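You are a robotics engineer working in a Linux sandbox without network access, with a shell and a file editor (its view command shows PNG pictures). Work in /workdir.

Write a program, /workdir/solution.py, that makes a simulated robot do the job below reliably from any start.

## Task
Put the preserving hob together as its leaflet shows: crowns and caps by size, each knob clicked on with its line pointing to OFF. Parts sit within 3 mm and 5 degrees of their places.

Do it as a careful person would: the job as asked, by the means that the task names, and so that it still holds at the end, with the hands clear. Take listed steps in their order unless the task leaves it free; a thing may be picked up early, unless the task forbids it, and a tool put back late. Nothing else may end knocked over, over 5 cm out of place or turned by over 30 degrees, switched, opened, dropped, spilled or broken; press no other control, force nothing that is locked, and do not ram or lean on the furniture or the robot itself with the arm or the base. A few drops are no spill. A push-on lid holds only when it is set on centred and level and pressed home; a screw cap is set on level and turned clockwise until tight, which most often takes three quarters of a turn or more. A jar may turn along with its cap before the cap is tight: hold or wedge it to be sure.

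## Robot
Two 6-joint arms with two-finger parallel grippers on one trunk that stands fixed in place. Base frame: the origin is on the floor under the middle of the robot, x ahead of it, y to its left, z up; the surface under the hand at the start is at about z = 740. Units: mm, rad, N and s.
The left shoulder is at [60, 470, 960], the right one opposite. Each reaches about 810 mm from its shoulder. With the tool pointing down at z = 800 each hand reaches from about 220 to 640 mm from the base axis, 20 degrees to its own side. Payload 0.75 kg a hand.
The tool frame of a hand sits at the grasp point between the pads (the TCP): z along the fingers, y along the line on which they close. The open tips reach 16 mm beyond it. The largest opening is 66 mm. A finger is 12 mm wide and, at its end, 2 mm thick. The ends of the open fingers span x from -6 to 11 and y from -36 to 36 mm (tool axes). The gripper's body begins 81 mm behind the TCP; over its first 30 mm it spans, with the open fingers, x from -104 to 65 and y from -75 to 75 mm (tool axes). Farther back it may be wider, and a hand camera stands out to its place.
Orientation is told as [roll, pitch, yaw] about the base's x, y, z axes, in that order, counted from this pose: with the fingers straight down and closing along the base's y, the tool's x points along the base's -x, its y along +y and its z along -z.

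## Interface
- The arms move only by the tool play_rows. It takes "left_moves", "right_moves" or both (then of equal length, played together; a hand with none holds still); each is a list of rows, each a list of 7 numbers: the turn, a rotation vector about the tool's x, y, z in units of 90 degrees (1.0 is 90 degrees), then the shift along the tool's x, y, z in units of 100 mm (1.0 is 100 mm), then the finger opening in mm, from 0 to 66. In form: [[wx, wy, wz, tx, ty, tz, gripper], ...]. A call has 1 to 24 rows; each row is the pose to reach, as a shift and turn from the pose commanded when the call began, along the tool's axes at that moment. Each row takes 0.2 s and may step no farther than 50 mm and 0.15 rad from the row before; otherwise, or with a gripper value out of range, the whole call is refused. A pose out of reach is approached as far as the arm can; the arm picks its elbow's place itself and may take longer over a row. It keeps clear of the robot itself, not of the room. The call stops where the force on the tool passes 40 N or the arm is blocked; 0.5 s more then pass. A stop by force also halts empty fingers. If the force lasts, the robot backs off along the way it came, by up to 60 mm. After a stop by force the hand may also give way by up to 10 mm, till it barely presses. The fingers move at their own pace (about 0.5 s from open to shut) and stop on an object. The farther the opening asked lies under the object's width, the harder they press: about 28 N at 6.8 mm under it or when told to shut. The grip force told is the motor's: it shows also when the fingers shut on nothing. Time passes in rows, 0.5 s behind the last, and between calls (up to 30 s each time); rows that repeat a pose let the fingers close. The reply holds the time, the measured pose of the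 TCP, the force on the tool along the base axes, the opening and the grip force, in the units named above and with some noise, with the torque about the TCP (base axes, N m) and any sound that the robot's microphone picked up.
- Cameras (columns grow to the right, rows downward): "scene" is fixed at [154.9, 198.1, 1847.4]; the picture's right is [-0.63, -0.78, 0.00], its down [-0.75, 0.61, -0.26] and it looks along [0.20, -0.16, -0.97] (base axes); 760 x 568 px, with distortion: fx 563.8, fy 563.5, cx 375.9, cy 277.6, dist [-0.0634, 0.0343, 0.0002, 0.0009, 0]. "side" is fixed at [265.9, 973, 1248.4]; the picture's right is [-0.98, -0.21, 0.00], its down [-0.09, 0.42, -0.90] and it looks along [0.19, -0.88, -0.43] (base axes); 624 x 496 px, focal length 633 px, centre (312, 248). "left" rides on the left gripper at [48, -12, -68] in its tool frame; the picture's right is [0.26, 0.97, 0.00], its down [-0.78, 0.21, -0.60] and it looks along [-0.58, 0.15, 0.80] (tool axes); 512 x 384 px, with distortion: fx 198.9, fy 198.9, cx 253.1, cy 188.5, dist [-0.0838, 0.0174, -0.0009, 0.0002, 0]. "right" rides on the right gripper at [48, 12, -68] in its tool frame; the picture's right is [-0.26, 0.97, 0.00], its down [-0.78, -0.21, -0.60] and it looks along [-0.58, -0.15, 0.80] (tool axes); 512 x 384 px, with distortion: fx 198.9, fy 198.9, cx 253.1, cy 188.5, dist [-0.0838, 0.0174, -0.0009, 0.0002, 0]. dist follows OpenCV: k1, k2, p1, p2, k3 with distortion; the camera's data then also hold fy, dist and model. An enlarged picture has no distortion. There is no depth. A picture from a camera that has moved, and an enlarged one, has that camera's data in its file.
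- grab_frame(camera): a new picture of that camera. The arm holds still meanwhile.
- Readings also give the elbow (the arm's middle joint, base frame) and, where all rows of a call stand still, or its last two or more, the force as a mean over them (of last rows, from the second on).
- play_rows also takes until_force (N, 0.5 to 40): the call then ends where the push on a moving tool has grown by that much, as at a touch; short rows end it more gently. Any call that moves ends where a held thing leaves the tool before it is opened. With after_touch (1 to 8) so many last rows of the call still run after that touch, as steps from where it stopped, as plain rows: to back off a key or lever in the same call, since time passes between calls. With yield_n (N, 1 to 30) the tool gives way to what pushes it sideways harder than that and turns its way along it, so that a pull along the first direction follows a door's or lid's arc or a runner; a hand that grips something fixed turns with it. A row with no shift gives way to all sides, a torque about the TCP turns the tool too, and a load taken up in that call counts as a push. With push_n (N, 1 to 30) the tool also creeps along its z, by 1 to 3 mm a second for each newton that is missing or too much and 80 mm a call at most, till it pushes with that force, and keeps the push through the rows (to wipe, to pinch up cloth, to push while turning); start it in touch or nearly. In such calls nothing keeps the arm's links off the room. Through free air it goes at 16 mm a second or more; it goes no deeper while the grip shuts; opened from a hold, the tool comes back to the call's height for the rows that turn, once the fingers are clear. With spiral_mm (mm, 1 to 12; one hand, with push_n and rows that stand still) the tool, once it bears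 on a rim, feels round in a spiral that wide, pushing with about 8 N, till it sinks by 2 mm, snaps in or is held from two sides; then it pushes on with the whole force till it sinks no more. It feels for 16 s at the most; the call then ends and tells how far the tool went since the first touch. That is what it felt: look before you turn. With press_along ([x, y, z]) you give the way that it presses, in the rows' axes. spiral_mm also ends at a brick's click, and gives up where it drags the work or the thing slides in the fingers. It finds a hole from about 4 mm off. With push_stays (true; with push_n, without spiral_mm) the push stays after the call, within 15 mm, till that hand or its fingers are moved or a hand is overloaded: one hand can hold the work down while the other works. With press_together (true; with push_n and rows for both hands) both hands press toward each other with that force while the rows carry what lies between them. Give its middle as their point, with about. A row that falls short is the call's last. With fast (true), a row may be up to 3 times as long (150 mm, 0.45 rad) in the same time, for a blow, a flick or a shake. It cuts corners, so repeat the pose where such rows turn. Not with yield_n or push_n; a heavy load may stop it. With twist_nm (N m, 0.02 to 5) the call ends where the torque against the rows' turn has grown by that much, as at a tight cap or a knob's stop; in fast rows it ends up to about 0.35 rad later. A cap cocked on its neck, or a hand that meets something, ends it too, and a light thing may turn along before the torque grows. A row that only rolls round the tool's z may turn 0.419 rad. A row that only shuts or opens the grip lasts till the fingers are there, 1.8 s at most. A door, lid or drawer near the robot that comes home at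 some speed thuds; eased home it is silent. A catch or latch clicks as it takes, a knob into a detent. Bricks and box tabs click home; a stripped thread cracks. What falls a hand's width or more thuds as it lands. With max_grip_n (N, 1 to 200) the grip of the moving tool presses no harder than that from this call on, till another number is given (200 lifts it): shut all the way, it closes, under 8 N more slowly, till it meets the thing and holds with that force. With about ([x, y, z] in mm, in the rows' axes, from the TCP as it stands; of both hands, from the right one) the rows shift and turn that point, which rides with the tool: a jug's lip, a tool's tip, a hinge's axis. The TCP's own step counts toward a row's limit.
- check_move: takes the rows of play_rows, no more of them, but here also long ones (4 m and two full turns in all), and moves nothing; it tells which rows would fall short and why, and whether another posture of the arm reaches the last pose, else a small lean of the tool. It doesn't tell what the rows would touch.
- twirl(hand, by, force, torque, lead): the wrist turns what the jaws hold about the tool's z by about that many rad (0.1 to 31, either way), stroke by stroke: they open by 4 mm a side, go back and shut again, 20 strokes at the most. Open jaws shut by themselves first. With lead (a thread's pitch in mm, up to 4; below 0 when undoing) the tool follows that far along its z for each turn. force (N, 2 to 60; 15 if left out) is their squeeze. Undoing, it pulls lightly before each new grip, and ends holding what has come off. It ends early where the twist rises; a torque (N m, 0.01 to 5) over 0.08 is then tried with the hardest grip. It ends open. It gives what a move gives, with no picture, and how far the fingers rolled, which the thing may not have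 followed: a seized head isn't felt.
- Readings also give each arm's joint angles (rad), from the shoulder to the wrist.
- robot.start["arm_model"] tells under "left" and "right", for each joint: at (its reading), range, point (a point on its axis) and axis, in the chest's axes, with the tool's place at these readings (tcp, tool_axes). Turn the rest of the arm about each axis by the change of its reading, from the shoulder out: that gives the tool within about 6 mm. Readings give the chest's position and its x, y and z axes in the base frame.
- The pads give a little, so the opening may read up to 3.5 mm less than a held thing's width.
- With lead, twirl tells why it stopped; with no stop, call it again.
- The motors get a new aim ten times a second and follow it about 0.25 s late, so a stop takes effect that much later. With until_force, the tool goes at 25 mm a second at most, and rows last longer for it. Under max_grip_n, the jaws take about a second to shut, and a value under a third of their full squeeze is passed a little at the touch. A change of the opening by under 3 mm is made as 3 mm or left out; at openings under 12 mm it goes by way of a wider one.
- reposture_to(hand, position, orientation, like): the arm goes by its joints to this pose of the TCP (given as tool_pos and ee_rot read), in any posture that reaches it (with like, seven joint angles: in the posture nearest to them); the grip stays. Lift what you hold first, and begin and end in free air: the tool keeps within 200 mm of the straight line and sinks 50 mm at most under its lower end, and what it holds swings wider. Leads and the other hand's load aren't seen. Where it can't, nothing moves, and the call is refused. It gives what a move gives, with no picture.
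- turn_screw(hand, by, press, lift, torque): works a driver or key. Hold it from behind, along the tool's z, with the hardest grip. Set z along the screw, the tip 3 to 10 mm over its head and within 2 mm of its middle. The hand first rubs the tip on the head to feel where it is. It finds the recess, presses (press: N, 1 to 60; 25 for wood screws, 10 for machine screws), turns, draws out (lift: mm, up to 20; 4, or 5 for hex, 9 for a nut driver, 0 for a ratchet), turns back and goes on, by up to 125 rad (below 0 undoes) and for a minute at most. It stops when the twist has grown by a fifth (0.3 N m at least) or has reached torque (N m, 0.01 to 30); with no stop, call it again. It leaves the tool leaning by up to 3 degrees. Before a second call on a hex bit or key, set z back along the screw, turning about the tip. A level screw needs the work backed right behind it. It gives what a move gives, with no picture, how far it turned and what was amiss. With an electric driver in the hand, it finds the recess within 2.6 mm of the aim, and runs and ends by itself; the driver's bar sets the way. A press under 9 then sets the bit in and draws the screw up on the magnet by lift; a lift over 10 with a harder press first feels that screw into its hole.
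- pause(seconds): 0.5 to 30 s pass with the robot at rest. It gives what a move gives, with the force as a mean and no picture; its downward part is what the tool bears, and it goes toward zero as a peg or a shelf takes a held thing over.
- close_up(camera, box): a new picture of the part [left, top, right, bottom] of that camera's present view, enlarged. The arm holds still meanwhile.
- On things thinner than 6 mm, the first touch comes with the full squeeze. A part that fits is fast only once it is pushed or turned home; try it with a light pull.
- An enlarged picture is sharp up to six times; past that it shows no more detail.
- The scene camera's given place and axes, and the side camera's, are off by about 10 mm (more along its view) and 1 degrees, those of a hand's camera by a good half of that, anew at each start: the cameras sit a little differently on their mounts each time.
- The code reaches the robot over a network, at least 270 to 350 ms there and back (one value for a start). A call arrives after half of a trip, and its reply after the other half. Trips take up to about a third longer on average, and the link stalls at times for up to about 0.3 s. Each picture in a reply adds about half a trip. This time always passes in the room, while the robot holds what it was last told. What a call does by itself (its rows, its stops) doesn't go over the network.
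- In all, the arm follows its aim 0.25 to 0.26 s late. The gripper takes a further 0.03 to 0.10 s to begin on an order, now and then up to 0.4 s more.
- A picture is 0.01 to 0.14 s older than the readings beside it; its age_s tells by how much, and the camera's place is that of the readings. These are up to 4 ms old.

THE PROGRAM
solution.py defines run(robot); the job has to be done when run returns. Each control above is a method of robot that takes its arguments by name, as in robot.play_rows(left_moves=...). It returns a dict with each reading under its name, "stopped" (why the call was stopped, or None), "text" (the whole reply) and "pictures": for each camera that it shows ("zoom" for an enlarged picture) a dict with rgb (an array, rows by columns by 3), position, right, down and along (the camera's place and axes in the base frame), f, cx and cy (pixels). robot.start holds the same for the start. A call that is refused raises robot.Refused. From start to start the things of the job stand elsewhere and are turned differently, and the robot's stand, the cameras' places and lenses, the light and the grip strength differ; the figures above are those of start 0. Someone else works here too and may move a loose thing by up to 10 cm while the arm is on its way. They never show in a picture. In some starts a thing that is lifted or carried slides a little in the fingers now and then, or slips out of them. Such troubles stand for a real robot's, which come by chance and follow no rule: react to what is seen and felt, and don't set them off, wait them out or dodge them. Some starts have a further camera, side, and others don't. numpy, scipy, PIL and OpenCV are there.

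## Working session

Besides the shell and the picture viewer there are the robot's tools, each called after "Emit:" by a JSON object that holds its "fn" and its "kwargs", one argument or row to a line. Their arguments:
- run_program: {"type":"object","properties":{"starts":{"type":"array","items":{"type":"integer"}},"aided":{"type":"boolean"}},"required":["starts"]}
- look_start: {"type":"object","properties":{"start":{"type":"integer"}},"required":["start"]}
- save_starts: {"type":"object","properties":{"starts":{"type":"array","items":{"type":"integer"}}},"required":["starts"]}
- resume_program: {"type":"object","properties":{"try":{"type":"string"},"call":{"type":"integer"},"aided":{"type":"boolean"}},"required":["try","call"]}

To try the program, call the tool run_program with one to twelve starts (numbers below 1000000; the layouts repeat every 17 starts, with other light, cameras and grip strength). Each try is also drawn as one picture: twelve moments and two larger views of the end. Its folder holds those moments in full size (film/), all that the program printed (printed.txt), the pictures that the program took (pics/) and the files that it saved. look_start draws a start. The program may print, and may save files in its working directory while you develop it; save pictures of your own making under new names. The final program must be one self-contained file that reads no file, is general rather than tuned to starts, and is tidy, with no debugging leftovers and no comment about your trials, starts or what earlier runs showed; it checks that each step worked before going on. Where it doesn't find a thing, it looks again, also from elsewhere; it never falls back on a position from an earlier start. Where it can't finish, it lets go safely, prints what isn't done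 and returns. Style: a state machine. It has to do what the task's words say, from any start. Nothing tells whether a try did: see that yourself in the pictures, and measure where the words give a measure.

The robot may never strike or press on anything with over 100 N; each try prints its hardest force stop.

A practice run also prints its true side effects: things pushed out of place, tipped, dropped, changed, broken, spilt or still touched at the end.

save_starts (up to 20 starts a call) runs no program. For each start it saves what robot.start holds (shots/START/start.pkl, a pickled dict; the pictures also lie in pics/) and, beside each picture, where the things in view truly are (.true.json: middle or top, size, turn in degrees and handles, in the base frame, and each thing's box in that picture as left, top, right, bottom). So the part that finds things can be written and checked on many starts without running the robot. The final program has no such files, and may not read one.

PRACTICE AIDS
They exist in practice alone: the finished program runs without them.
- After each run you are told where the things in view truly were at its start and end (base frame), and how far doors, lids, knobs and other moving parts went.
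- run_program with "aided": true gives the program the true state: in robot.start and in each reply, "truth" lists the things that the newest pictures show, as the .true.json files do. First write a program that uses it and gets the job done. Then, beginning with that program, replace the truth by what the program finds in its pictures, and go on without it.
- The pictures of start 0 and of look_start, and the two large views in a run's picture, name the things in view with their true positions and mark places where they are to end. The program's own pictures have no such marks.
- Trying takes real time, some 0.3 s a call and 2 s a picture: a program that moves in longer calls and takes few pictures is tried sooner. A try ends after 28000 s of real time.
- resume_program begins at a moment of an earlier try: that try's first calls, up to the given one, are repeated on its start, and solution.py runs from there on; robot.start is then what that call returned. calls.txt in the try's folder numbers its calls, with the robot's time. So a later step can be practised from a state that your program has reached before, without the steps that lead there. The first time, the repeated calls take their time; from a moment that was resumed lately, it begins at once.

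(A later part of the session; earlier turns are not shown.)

View /workdir/v/scenes0.png

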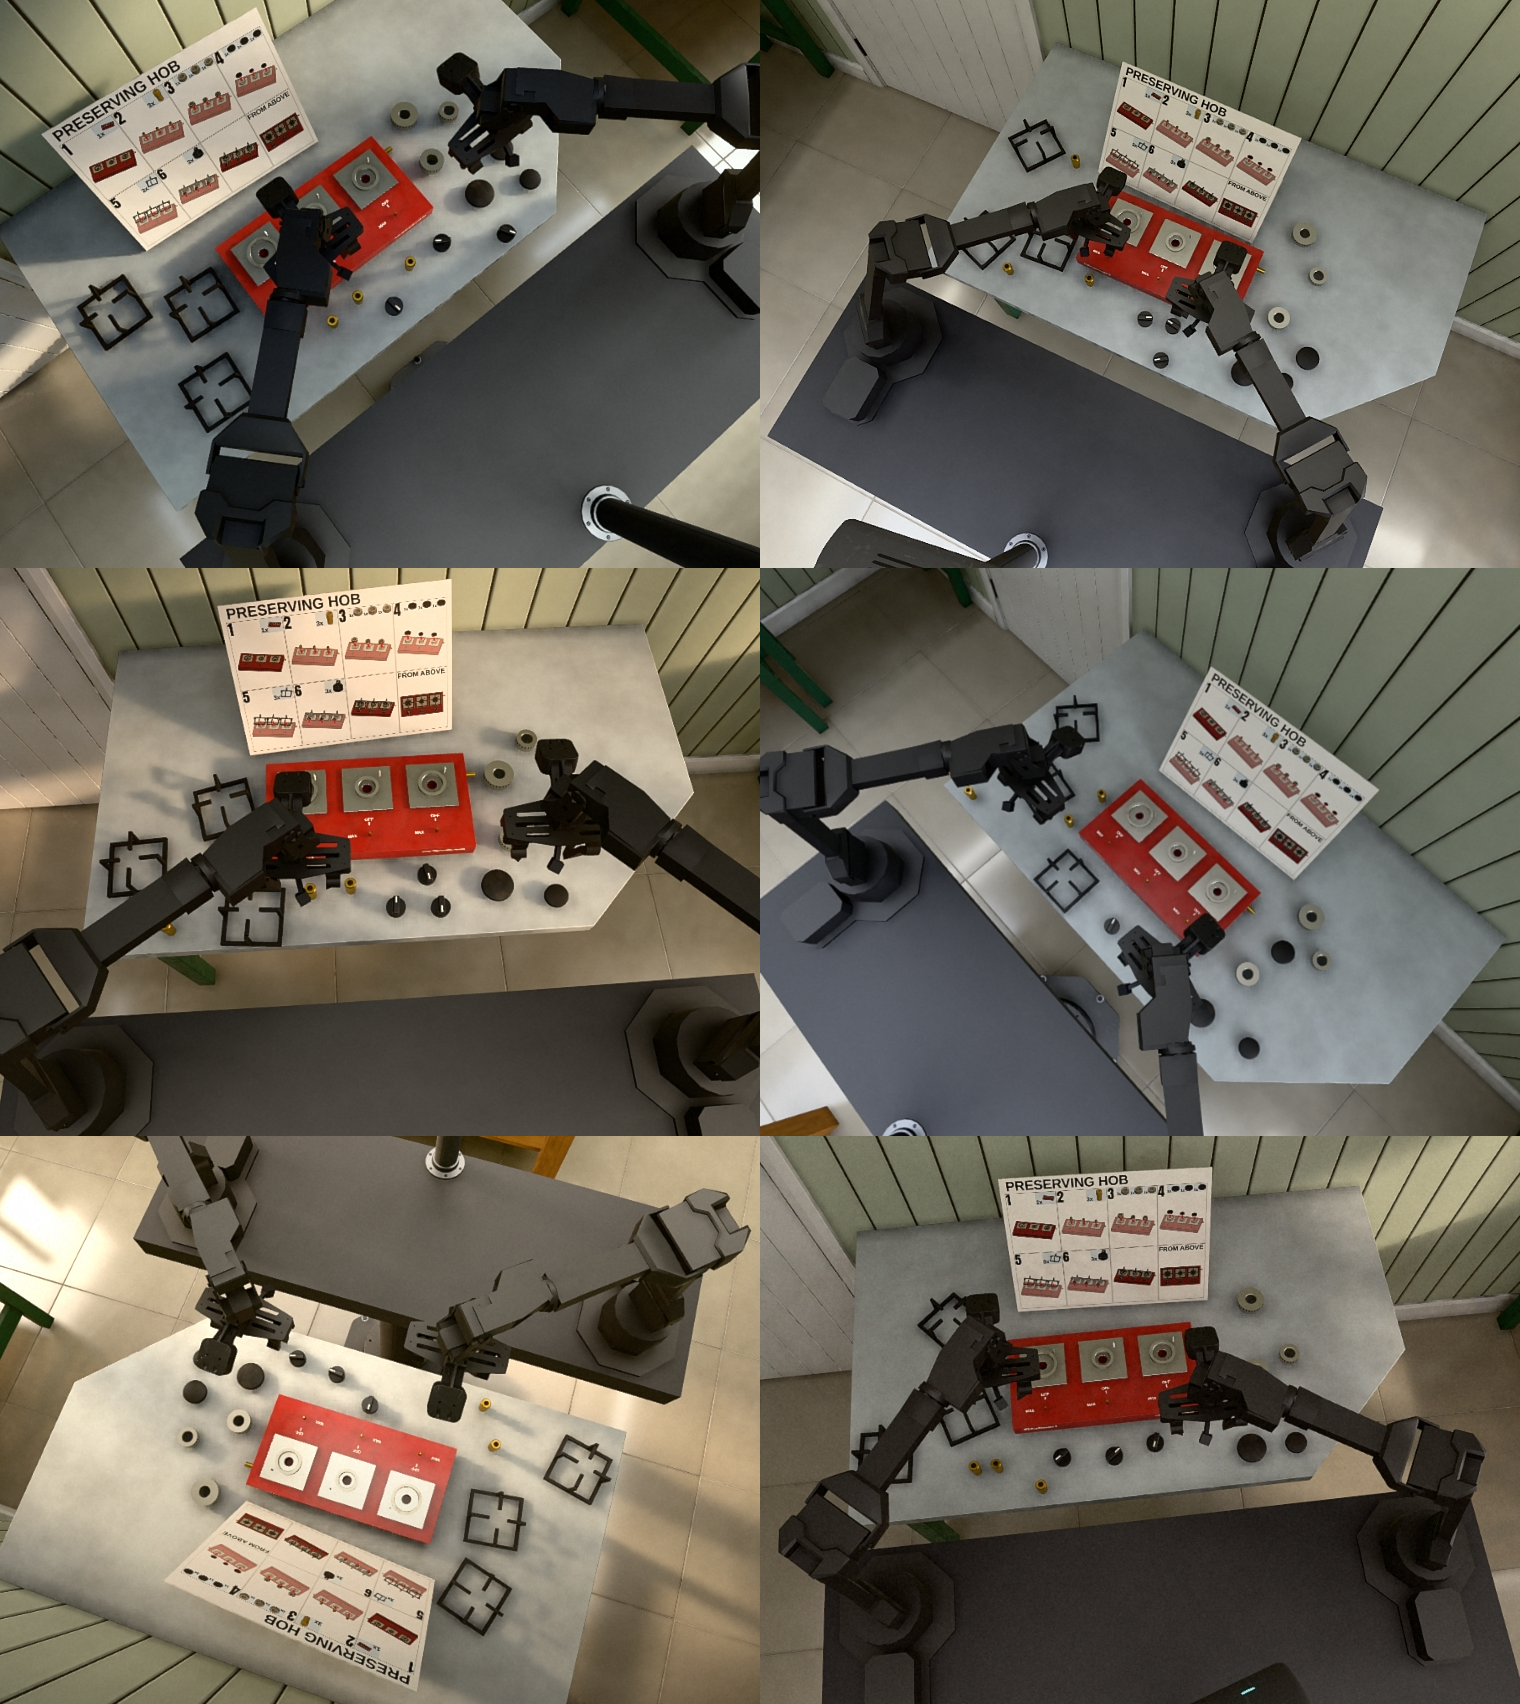

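View /workdir/v/scenes6.png

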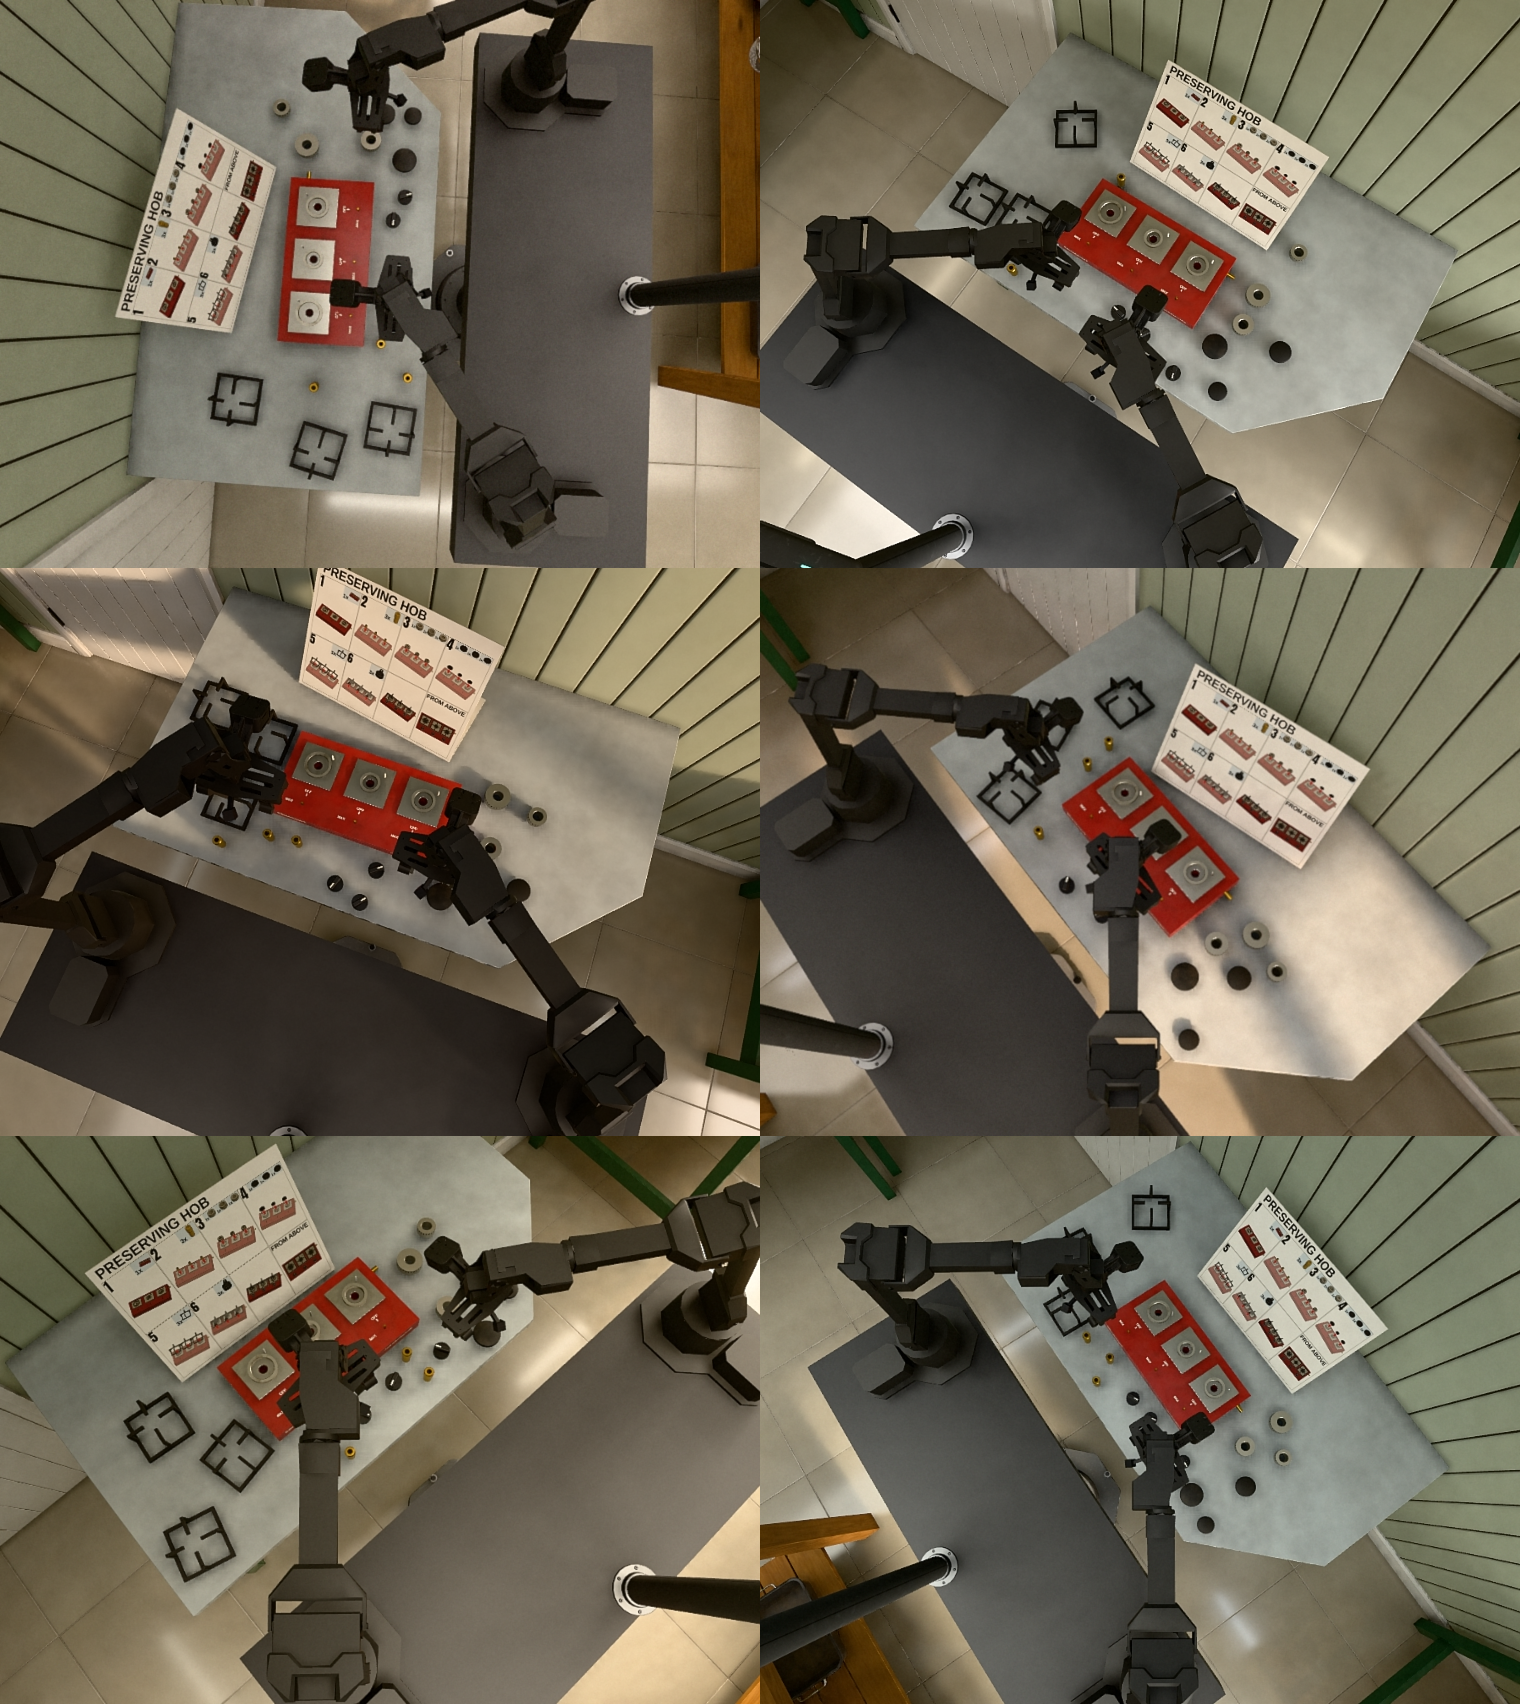

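View /workdir/v/scenes12.png

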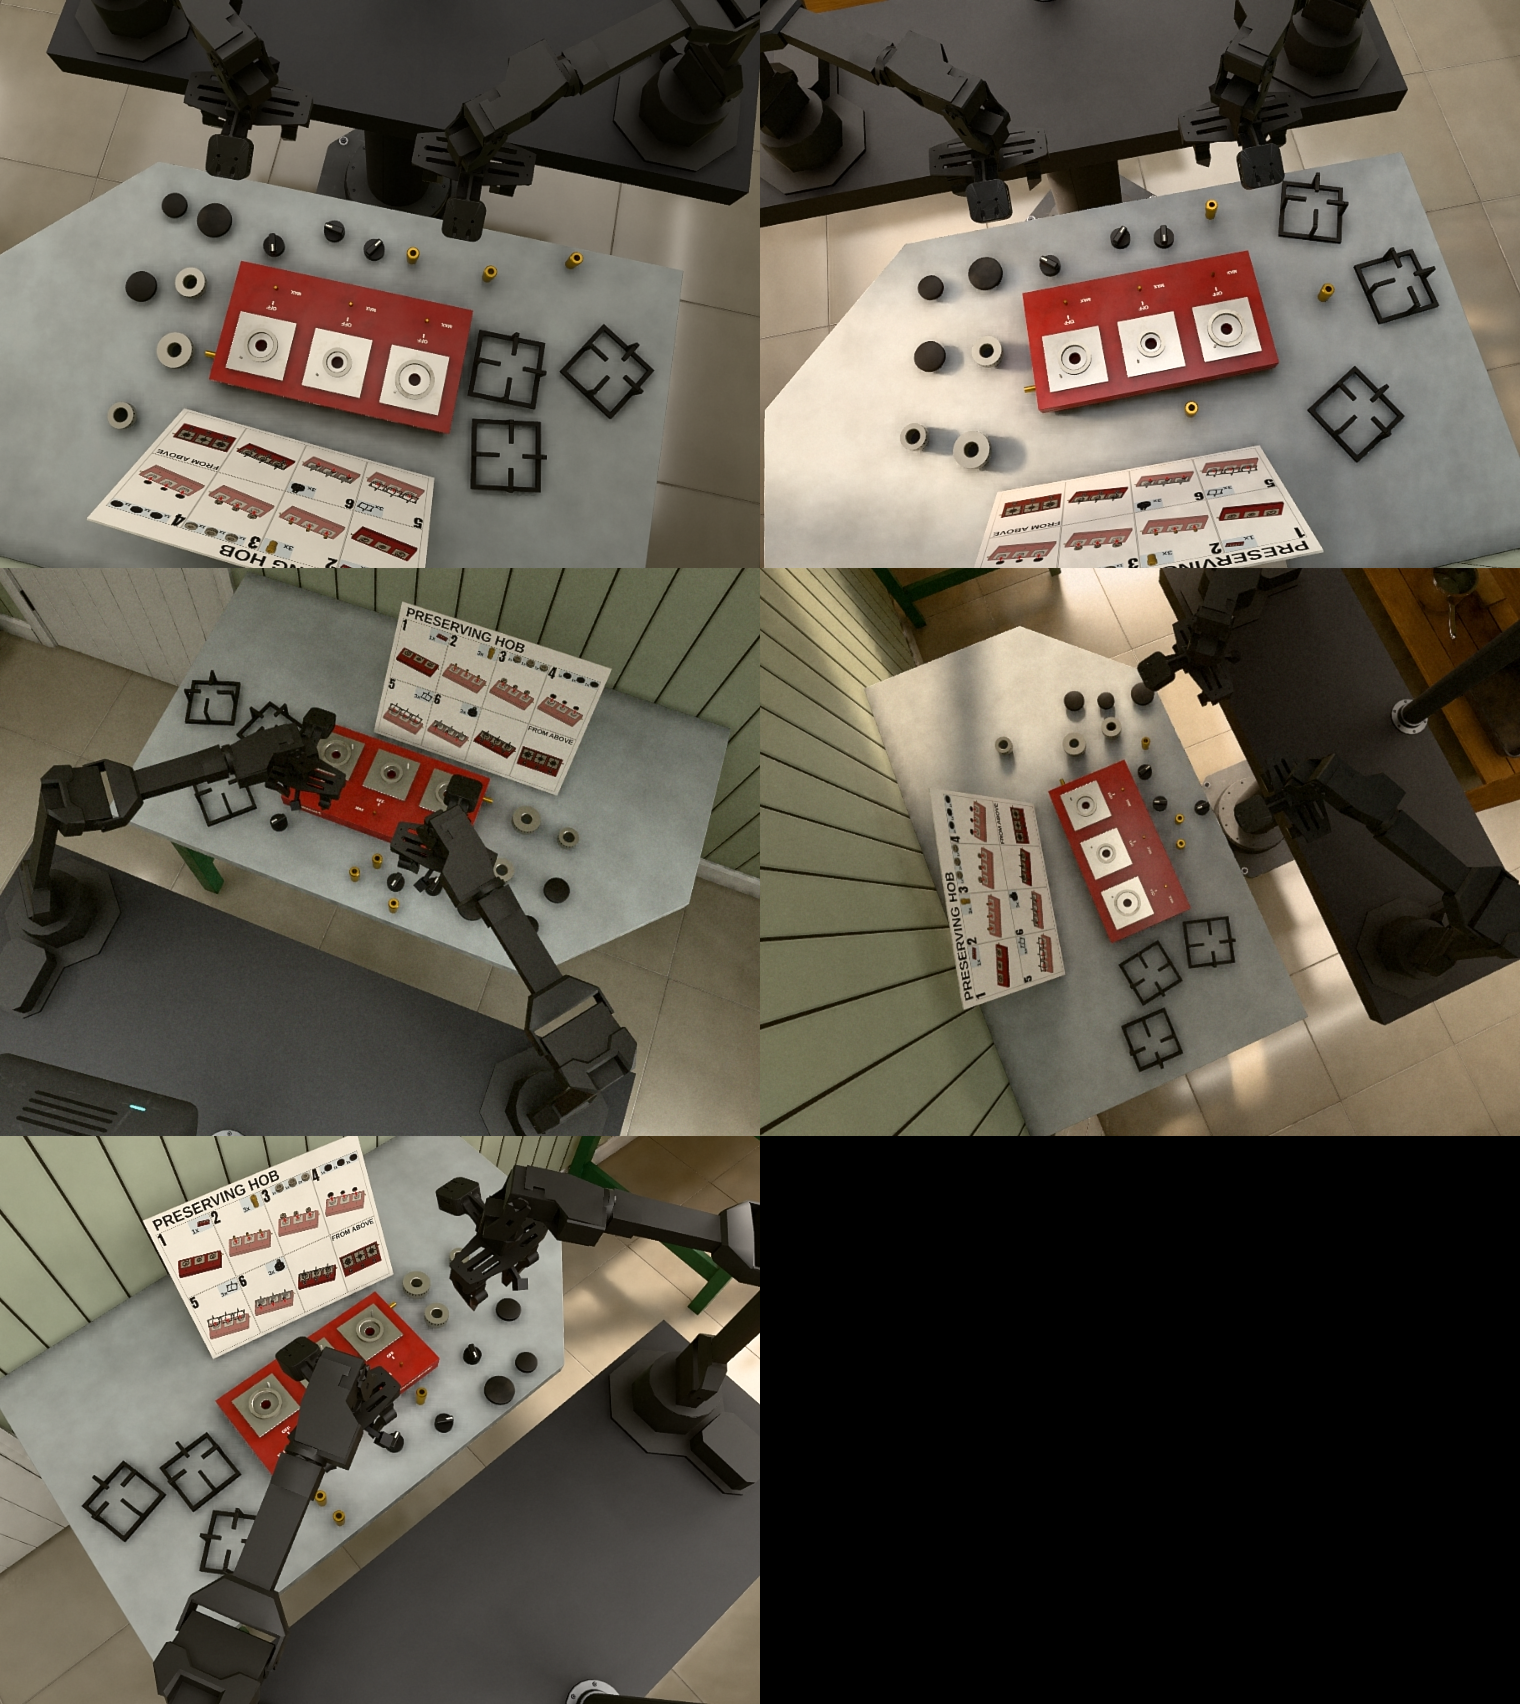

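```bash
cd /workdir; cat > solution.py <<'EOF'
import numpy as np, cv2, pickle
def proj(c,P):
    d=np.array(P)-c['position']
    return np.array([c['cx']+c['f']*(d@c['right'])/(d@c['along']), c['cy']+c['f']*(d@c['down'])/(d@c['along'])])
def run(robot):
    s=robot.start
    print([k for k in s], [k for k in dir(robot) if not k.startswith('_')])
    print(s.get('truth'))
    n=0
    def zoom(cam,box,name):
        r=robot.close_up(camera=cam,box=[int(b) for b in box])
        z=r['pictures']['zoom']
        print(name,{a:(b if a!='rgb' else b.shape) for a,b in z.items()}, r['clock'] if 'clock' in r else r.keys())
        cv2.imwrite(f'{name}.png',z['rgb'][:,:,::-1])
    for i,x in enumerate((220,335)):
        for j,y in enumerate((10,100)):
            zoom('scene',[x,y,x+126,y+95],f'leaf{i}{j}')
    for x in (265,370):
        zoom('scene',[x,180,x+126,275],f'hob{x}')
    for t in s['truth']['things'] if isinstance(s['truth'],dict) else s['truth']:
        if 'side' in s['pictures']:
            c=s['pictures']['side']
            p=proj(c,t['centre'])
            if t['name']!='preserving hob' and 50<p[0]<570 and 40<p[1]<450:
                n+=1
                w=52 if t['name']!='pan support' else 80
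                zoom('side',[p[0]-w,p[1]-.8*w,p[0]+w,p[1]+.8*w],f'side{n}_'+t['name'].replace(' ','_'))
    c=s['pictures']['side']
    for k,P in enumerate([(580,125,785),(580,0,785),(580,-125,785),(490,125,785),(490,0,785)]):
        p=proj(c,P); w=52
        zoom('side',[p[0]-w,p[1]-.8*w,p[0]+w,p[1]+.8*w],f'sidehob{k}')
EOF
```

```text
(no output)
```

Emit:
{"fn": "run_program", "kwargs": {
  "starts": [2],
  "aided": true
}}

```text
start 2: the program ran to its end; ended at 15 s after 26 calls; force stops 0; side effects: none; picture: runs/002_start2/film.png
truly, at the start (base frame, mm): mixer tube middle [396.0, 51.0, 761.0], turned -138.0 degrees; large burner crown middle [612.0, -254.0, 752.0], turned -85.0 degrees; large burner cap middle [384.0, -221.0, 748.0], turned 110.0 degrees; pan support middle [579.0, 290.0, 766.0], turned -77.0 degrees; mixer tube middle [390.0, 124.0, 761.0], turned -143.0 degrees; small burner crown middle [689.0, -322.0, 752.0], turned -60.0 degrees; small burner cap middle [357.0, -327.0, 748.0], turned -113.0 degrees; pan support middle [355.0, 232.0, 766.0], turned -94.0 degrees; mixer tube middle [337.0, 384.0, 761.0], turned 120.0 degrees; medium burner crown middle [475.0, -260.0, 752.0], turned 64.0 degrees; medium burner cap middle [499.0, -377.0, 748.0], turned -90.0 degrees; pan support middle [466.0, 455.0, 766.0], turned -87.0 degrees; hob knob middle [355.0, -29.0, 753.0], turned -95.0 degrees; hob knob middle [414.0, -92.0, 753.0], turned 100.0 degrees; hob knob middle [350.0, -111.0, 753.0], turned 89.0 degrees; preserving hob middle [553.0, 0.0, 773.0], turned -90.0 degrees
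truly, at the end (base frame, mm): mixer tube middle [396.0, 51.0, 761.0], turned -138.0 degrees; large burner crown middle [612.0, -254.0, 752.0], turned -85.0 degrees; large burner cap middle [384.0, -221.0, 748.0], turned 110.0 degrees; pan support middle [579.0, 290.0, 766.0], turned -77.0 degrees; mixer tube middle [390.0, 124.0, 761.0], turned -143.0 degrees; small burner crown middle [689.0, -322.0, 752.0], turned -60.0 degrees; small burner cap middle [357.0, -327.0, 748.0], turned -113.0 degrees; pan support middle [355.0, 232.0, 766.0], turned -94.0 degrees; mixer tube middle [337.0, 384.0, 761.0], turned 120.0 degrees; medium burner crown middle [475.0, -260.0, 752.0], turned 64.0 degrees; medium burner cap middle [499.0, -377.0, 748.0], turned -90.0 degrees; pan support middle [466.0, 455.0, 766.0], turned -87.0 degrees; hob knob middle [355.0, -29.0, 753.0], turned -95.0 degrees; hob knob middle [414.0, -92.0, 753.0], turned 100.0 degrees; hob knob middle [350.0, -111.0, 753.0], turned 89.0 degrees; preserving hob middle [553.0, 0.0, 773.0], turned -90.0 degrees
.9319, -0.3627,  0.    ]), 'down': array([-0.1598,  0.4106, -0.8977]), 'along': array([ 0.3256, -0.8366, -0.4406]), 'f': 3672.3, 'cx': 93.5, 'cy': 271.6, 'age_s': 0.096, 'rgb': (496, 624, 3)} dict_keys(['stopped', 'text', '5.90 times; it has an f, cx and cy of its own', 'truth', 'pictures'])
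side15_hob_knob {'position': array([  99.5,  907.8, 1259.2]), 'right': array([-0.9319, -0.3627,  0.    ]), 'down': array([-0.1598,  0.4106, -0.8977]), 'along': array([ 0.3256, -0.8366, -0.4406]), 'f': 3716.5, 'cx': -124.2, 'cy': 262.9, 'age_s': 0.047, 'rgb': (496, 624, 3)} dict_keys(['stopped', 'text', '5.98 times; it has an f, cx and cy of its own', 'truth', 'pictures'])
sidehob0 {'position': array([  99.5,  907.8, 1259.2]), 'right': array([-0.9319, -0.3627,  0.    ]), 'down': array([-0.1598,  0.4106, -0.8977]), 'along': array([ 0.3256, -0.8366, -0.4406]), 'f': 3716.5, 'cx': 909.6, 'cy': 149.4, 'age_s': 0.062, 'rgb': (496, 624, 3)} dict_keys(['stopped', 'text', '5.98 times; it has an f, cx and cy of its own', 'truth', 'pictures'])
sidehob1 {'position': array([  99.5,  907.8, 1259.2]), 'right': array([-0.9319, -0.3627,  0.    ]), 'down': array([-0.1598,  0.4106, -0.8977]), 'along': array([ 0.3256, -0.8366, -0.4406]), 'f': 3716.5, 'cx': 706.4, 'cy': 328.7, 'age_s': 0.1, 'rgb': (496, 624, 3)} dict_keys(['stopped', 'text', '5.98 times; it has an f, cx and cy of its own', 'truth', 'pictures'])
sidehob2 {'position': array([  99.5,  907.8, 1259.2]), 'right': array([-0.9319, -0.3627,  0.    ]), 'down': array([-0.1598,  0.4106, -0.8977]), 'along': array([ 0.3256, -0.8366, -0.4406]), 'f': 3716.5, 'cx': 539.1, 'cy': 478.1, 'age_s': 0.045, 'rgb': (496, 624, 3)} dict_keys(['stopped', 'text', '5.98 times; it has an f, cx and cy of its own', 'truth', 'pictures'])
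sidehob3 {'position': array([  99.5,  907.8, 1259.2]), 'right': array([-0.9319, -0.3627,  0.    ]), 'down': array([-0.1598,  0.4106, -0.8977]), 'along': array([ 0.3256, -0.8366, -0.4406]), 'f': 3716.5, 'cx': 616.8, 'cy': 95.6, 'age_s': 0.103, 'rgb': (496, 624, 3)} dict_keys(['stopped', 'text', '5.98 times; it has an f, cx and cy of its own', 'truth', 'pictures'])
sidehob4 {'position': array([  99.5,  907.8, 1259.2]), 'right': array([-0.9319, -0.3627,  0.    ]), 'down': array([-0.1598,  0.4106, -0.8977]), 'along': array([ 0.3256, -0.8366, -0.4406]), 'f': 3716.5, 'cx': 431.5, 'cy': 280.9, 'age_s': 0.047, 'rgb': (496, 624, 3)} dict_keys(['stopped', 'text', '5.98 times; it has an f, cx and cy of its own', 'truth', 'pictures'])
```

Emit:
{"fn": "look_start", "kwargs": {
  "start": 13
}}

```text
clock: 0.0
left_tool_pos: [358.9, 213.3, 1031.2]
left_ee_rot: [0.012, 0.017, -0.004]
left_wrist_force: [0.2, 0.8, -0.6]
left_torque: [0.01, 0.0, 0.03]
left_grip_width: 65.9
left_grip_force: 0.1
left_joint angles: [0.709, 0.133, 0.0, 1.499, 0.003, 1.531, 0.703]
left_elbow: [135.1, 406.1, 1249.1]
right_tool_pos: [333.4, -114.6, 1010.0]
right_ee_rot: [-0.017, 0.014, 0.003]
right_wrist_force: [0.5, 0.4, 0.3]
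right_torque: [0.03, -0.04, 0.0]
right_grip_width: 65.9
right_grip_force: 0.0
right_joint angles: [0.915, 0.328, 0.0, 1.292, 0.002, 1.543, 0.909]
right_elbow: [153.1, -349.1, 1225.0]
chest position: [-0.2, -0.0, 960.0]
chest axes: [[1.0, 0.0, 0.0], [0.0, 1.0, 0.0], [0.0, 0.0, 1.0]]
pictures: runs/003_start13/pics/000_scene.png, runs/003_start13/pics/000_right.png, runs/003_start13/pics/000_left.png, runs/003_start13/pics/000_side.png
```

```bash
cd /workdir; ls runs/002_start2 runs/002_start2/*/; head -c 1500 runs/002_start2/printed.txt; cat runs/002_start2/calls.txt | head -5; cd runs/002_start2; python3 -c "
import cv2,numpy as np,glob
L=lambda n:cv2.imread(n)
cv2.imwrite('/workdir/v/leaf.png',np.vstack([np.hstack([L('leaf00.png'),L('leaf10.png')]),np.hstack([L('leaf01.png'),L('leaf11.png')])]))
cv2.imwrite('/workdir/v/hob.png',np.hstack([L('hob265.png'),L('hob370.png')]))
f=sorted(glob.glob('side[0-9]*.png'));print(f)
ims=[cv2.resize(L(n),(416,330),interpolation=cv2.INTER_AREA) for n in f]
while len(ims)%4: ims.append(ims[0]*0)
cv2.imwrite('/workdir/v/parts.png',np.vstack([np.hstack(ims[i:i+4]) for i in range(0,len(ims),4)]))
ims=[L(f'sidehob{k}.png') for k in range(5)]; ims.append(ims[0]*0)
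cv2.imwrite('/workdir/v/sidehob.png',np.vstack([np.hstack(ims[i:i+3]) for i in (0,3)]))
"
```

```text
runs/002_start2:
calls.txt
film
film.png
hob265.png
hob370.png
leaf00.png
leaf01.png
leaf10.png
leaf11.png
pics
printed.txt
side10_medium_burner_crown.png
side11_medium_burner_cap.png
side12_pan_support.png
side13_hob_knob.png
side14_hob_knob.png
side15_hob_knob.png
side1_mixer_tube.png
side2_large_burner_crown.png
side3_large_burner_cap.png
side4_pan_support.png
side5_mixer_tube.png
side6_small_burner_crown.png
side7_small_burner_cap.png
side8_pan_support.png
side9_mixer_tube.png
sidehob0.png
sidehob1.png
sidehob2.png
sidehob3.png
sidehob4.png
solution.py

runs/002_start2/film/:
00_0s.png
01_0s.png
02_5s.png
03_5s.png
04_5s.png
05_5s.png
06_10s.png
07_10s.png
08_10s.png
09_10s.png
10_15s.png
11_15s.png

runs/002_start2/pics/:
000_left.json
000_left.png
000_right.json
000_right.png
000_scene.json
000_scene.png
000_side.json
000_side.png
001_zoom.json
001_zoom.png
002_zoom.json
002_zoom.png
003_zoom.json
003_zoom.png
004_zoom.json
004_zoom.png
005_zoom.json
005_zoom.png
006_zoom.json
006_zoom.png
007_zoom.json
007_zoom.png
008_zoom.json
008_zoom.png
009_zoom.json
009_zoom.png
011_zoom.json
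011_zoom.png
012_zoom.json
012_zoom.png
013_zoom.json
013_zoom.png
014_zoom.json
014_zoom.png
015_zoom.json
015_zoom.png
016_zoom.json
016_zoom.png
017_zoom.json
017_zoom.png
018_zoom.json
018_zoom.png
019_zoom.json
019_zoom.png
021_zoom.json
021_zoom.png
022_zoom.json
022_zoom.png
023_zoom.json
023_zoom.png
024_zoom.json
024_zoom.png
025_zoom.json
025_zoom.png
026_zoom.json
026_zoom.png
027_zoom.json
027_zoom.png
028_zoom.json
028_zoom.png
['stopped', 'text', 'clock', 'left_tool_pos', 'left_ee_rot', 'left_wrist_force', 'left_torque', 'left_grip_width', 'left_grip_force', 'left_joint angles', 'left_elbow', 'right_tool_pos', 'right_ee_rot', 'right_wrist_force', 'right_torque', 'right_grip_width', 'right_grip_force', 'right_joint angles', 'right_elbow', 'chest position', 'chest axes', 'truth', 'pictures', 'arm_model'] ['Refused', 'start']
[{'name': 'mixer tube', 'centre': [396.0, 51.0, 761.0], 'size': [21.0, 21.0, 43.0], 'yaw': -138.0, 'tilt': 0, 'foot_top_z': [740.0, 783.0]}, {'name': 'large burner crown', 'centre': [612.0, -254.0, 752.0], 'size': [58.0, 58.0, 25.0], 'yaw': -85.0, 'tilt': 0, 'foot_top_z': [740.0, 765.0]}, {'name': 'large burner cap', 'centre': [384.0, -221.0, 748.0], 'size': [60.0, 60.0, 16.0], 'yaw': 110.0, 'tilt': 0, 'foot_top_z': [740.0, 755.0]}, {'name': 'pan support', 'centre': [579.0, 290.0, 766.0], 'size': [110.0, 110.0, 52.0], 'yaw': -77.0, 'tilt': 0, 'foot_top_z': [740.0, 792.0]}, {'name': 'mixer tube', 'centre': [390.0, 124.0, 761.0], 'size': [21.0, 21.0, 43.0], 'yaw': -143.0, 'tilt': 0, 'foot_top_z': [740.0, 783.0]}, {'name': 'small burner crown', 'centre': [689.0, -322.0, 752.0], 'size': [42.0, 42.0, 25.0], 'yaw': -60.0, 'tilt': 0, 'foot_top_z': [740.0, 765.0]}, {'name': 'small burner cap', 'centre': [357.0, -327.0, 748.0], 'size': [44.0, 44.0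, 16.0], 'yaw': -113.0, 'tilt': 0, 'foot_top_z': [740.0, 755.0]}, {'name': 'pan support', 'centre': [355.0, 232.0, 766.0], 'size': [110.0, 110.01 0.2 s close_up
2 0.8 s close_up
3 1.4 s close_up
4 2.0 s close_up
5 2.6 s close_up
['side10_medium_burner_crown.png', 'side11_medium_burner_cap.png', 'side12_pan_support.png', 'side13_hob_knob.png', 'side14_hob_knob.png', 'side15_hob_knob.png', 'side1_mixer_tube.png', 'side2_large_burner_crown.png', 'side3_large_burner_cap.png', 'side4_pan_support.png', 'side5_mixer_tube.png', 'side6_small_burner_crown.png', 'side7_small_burner_cap.png', 'side8_pan_support.png', 'side9_mixer_tube.png']
```

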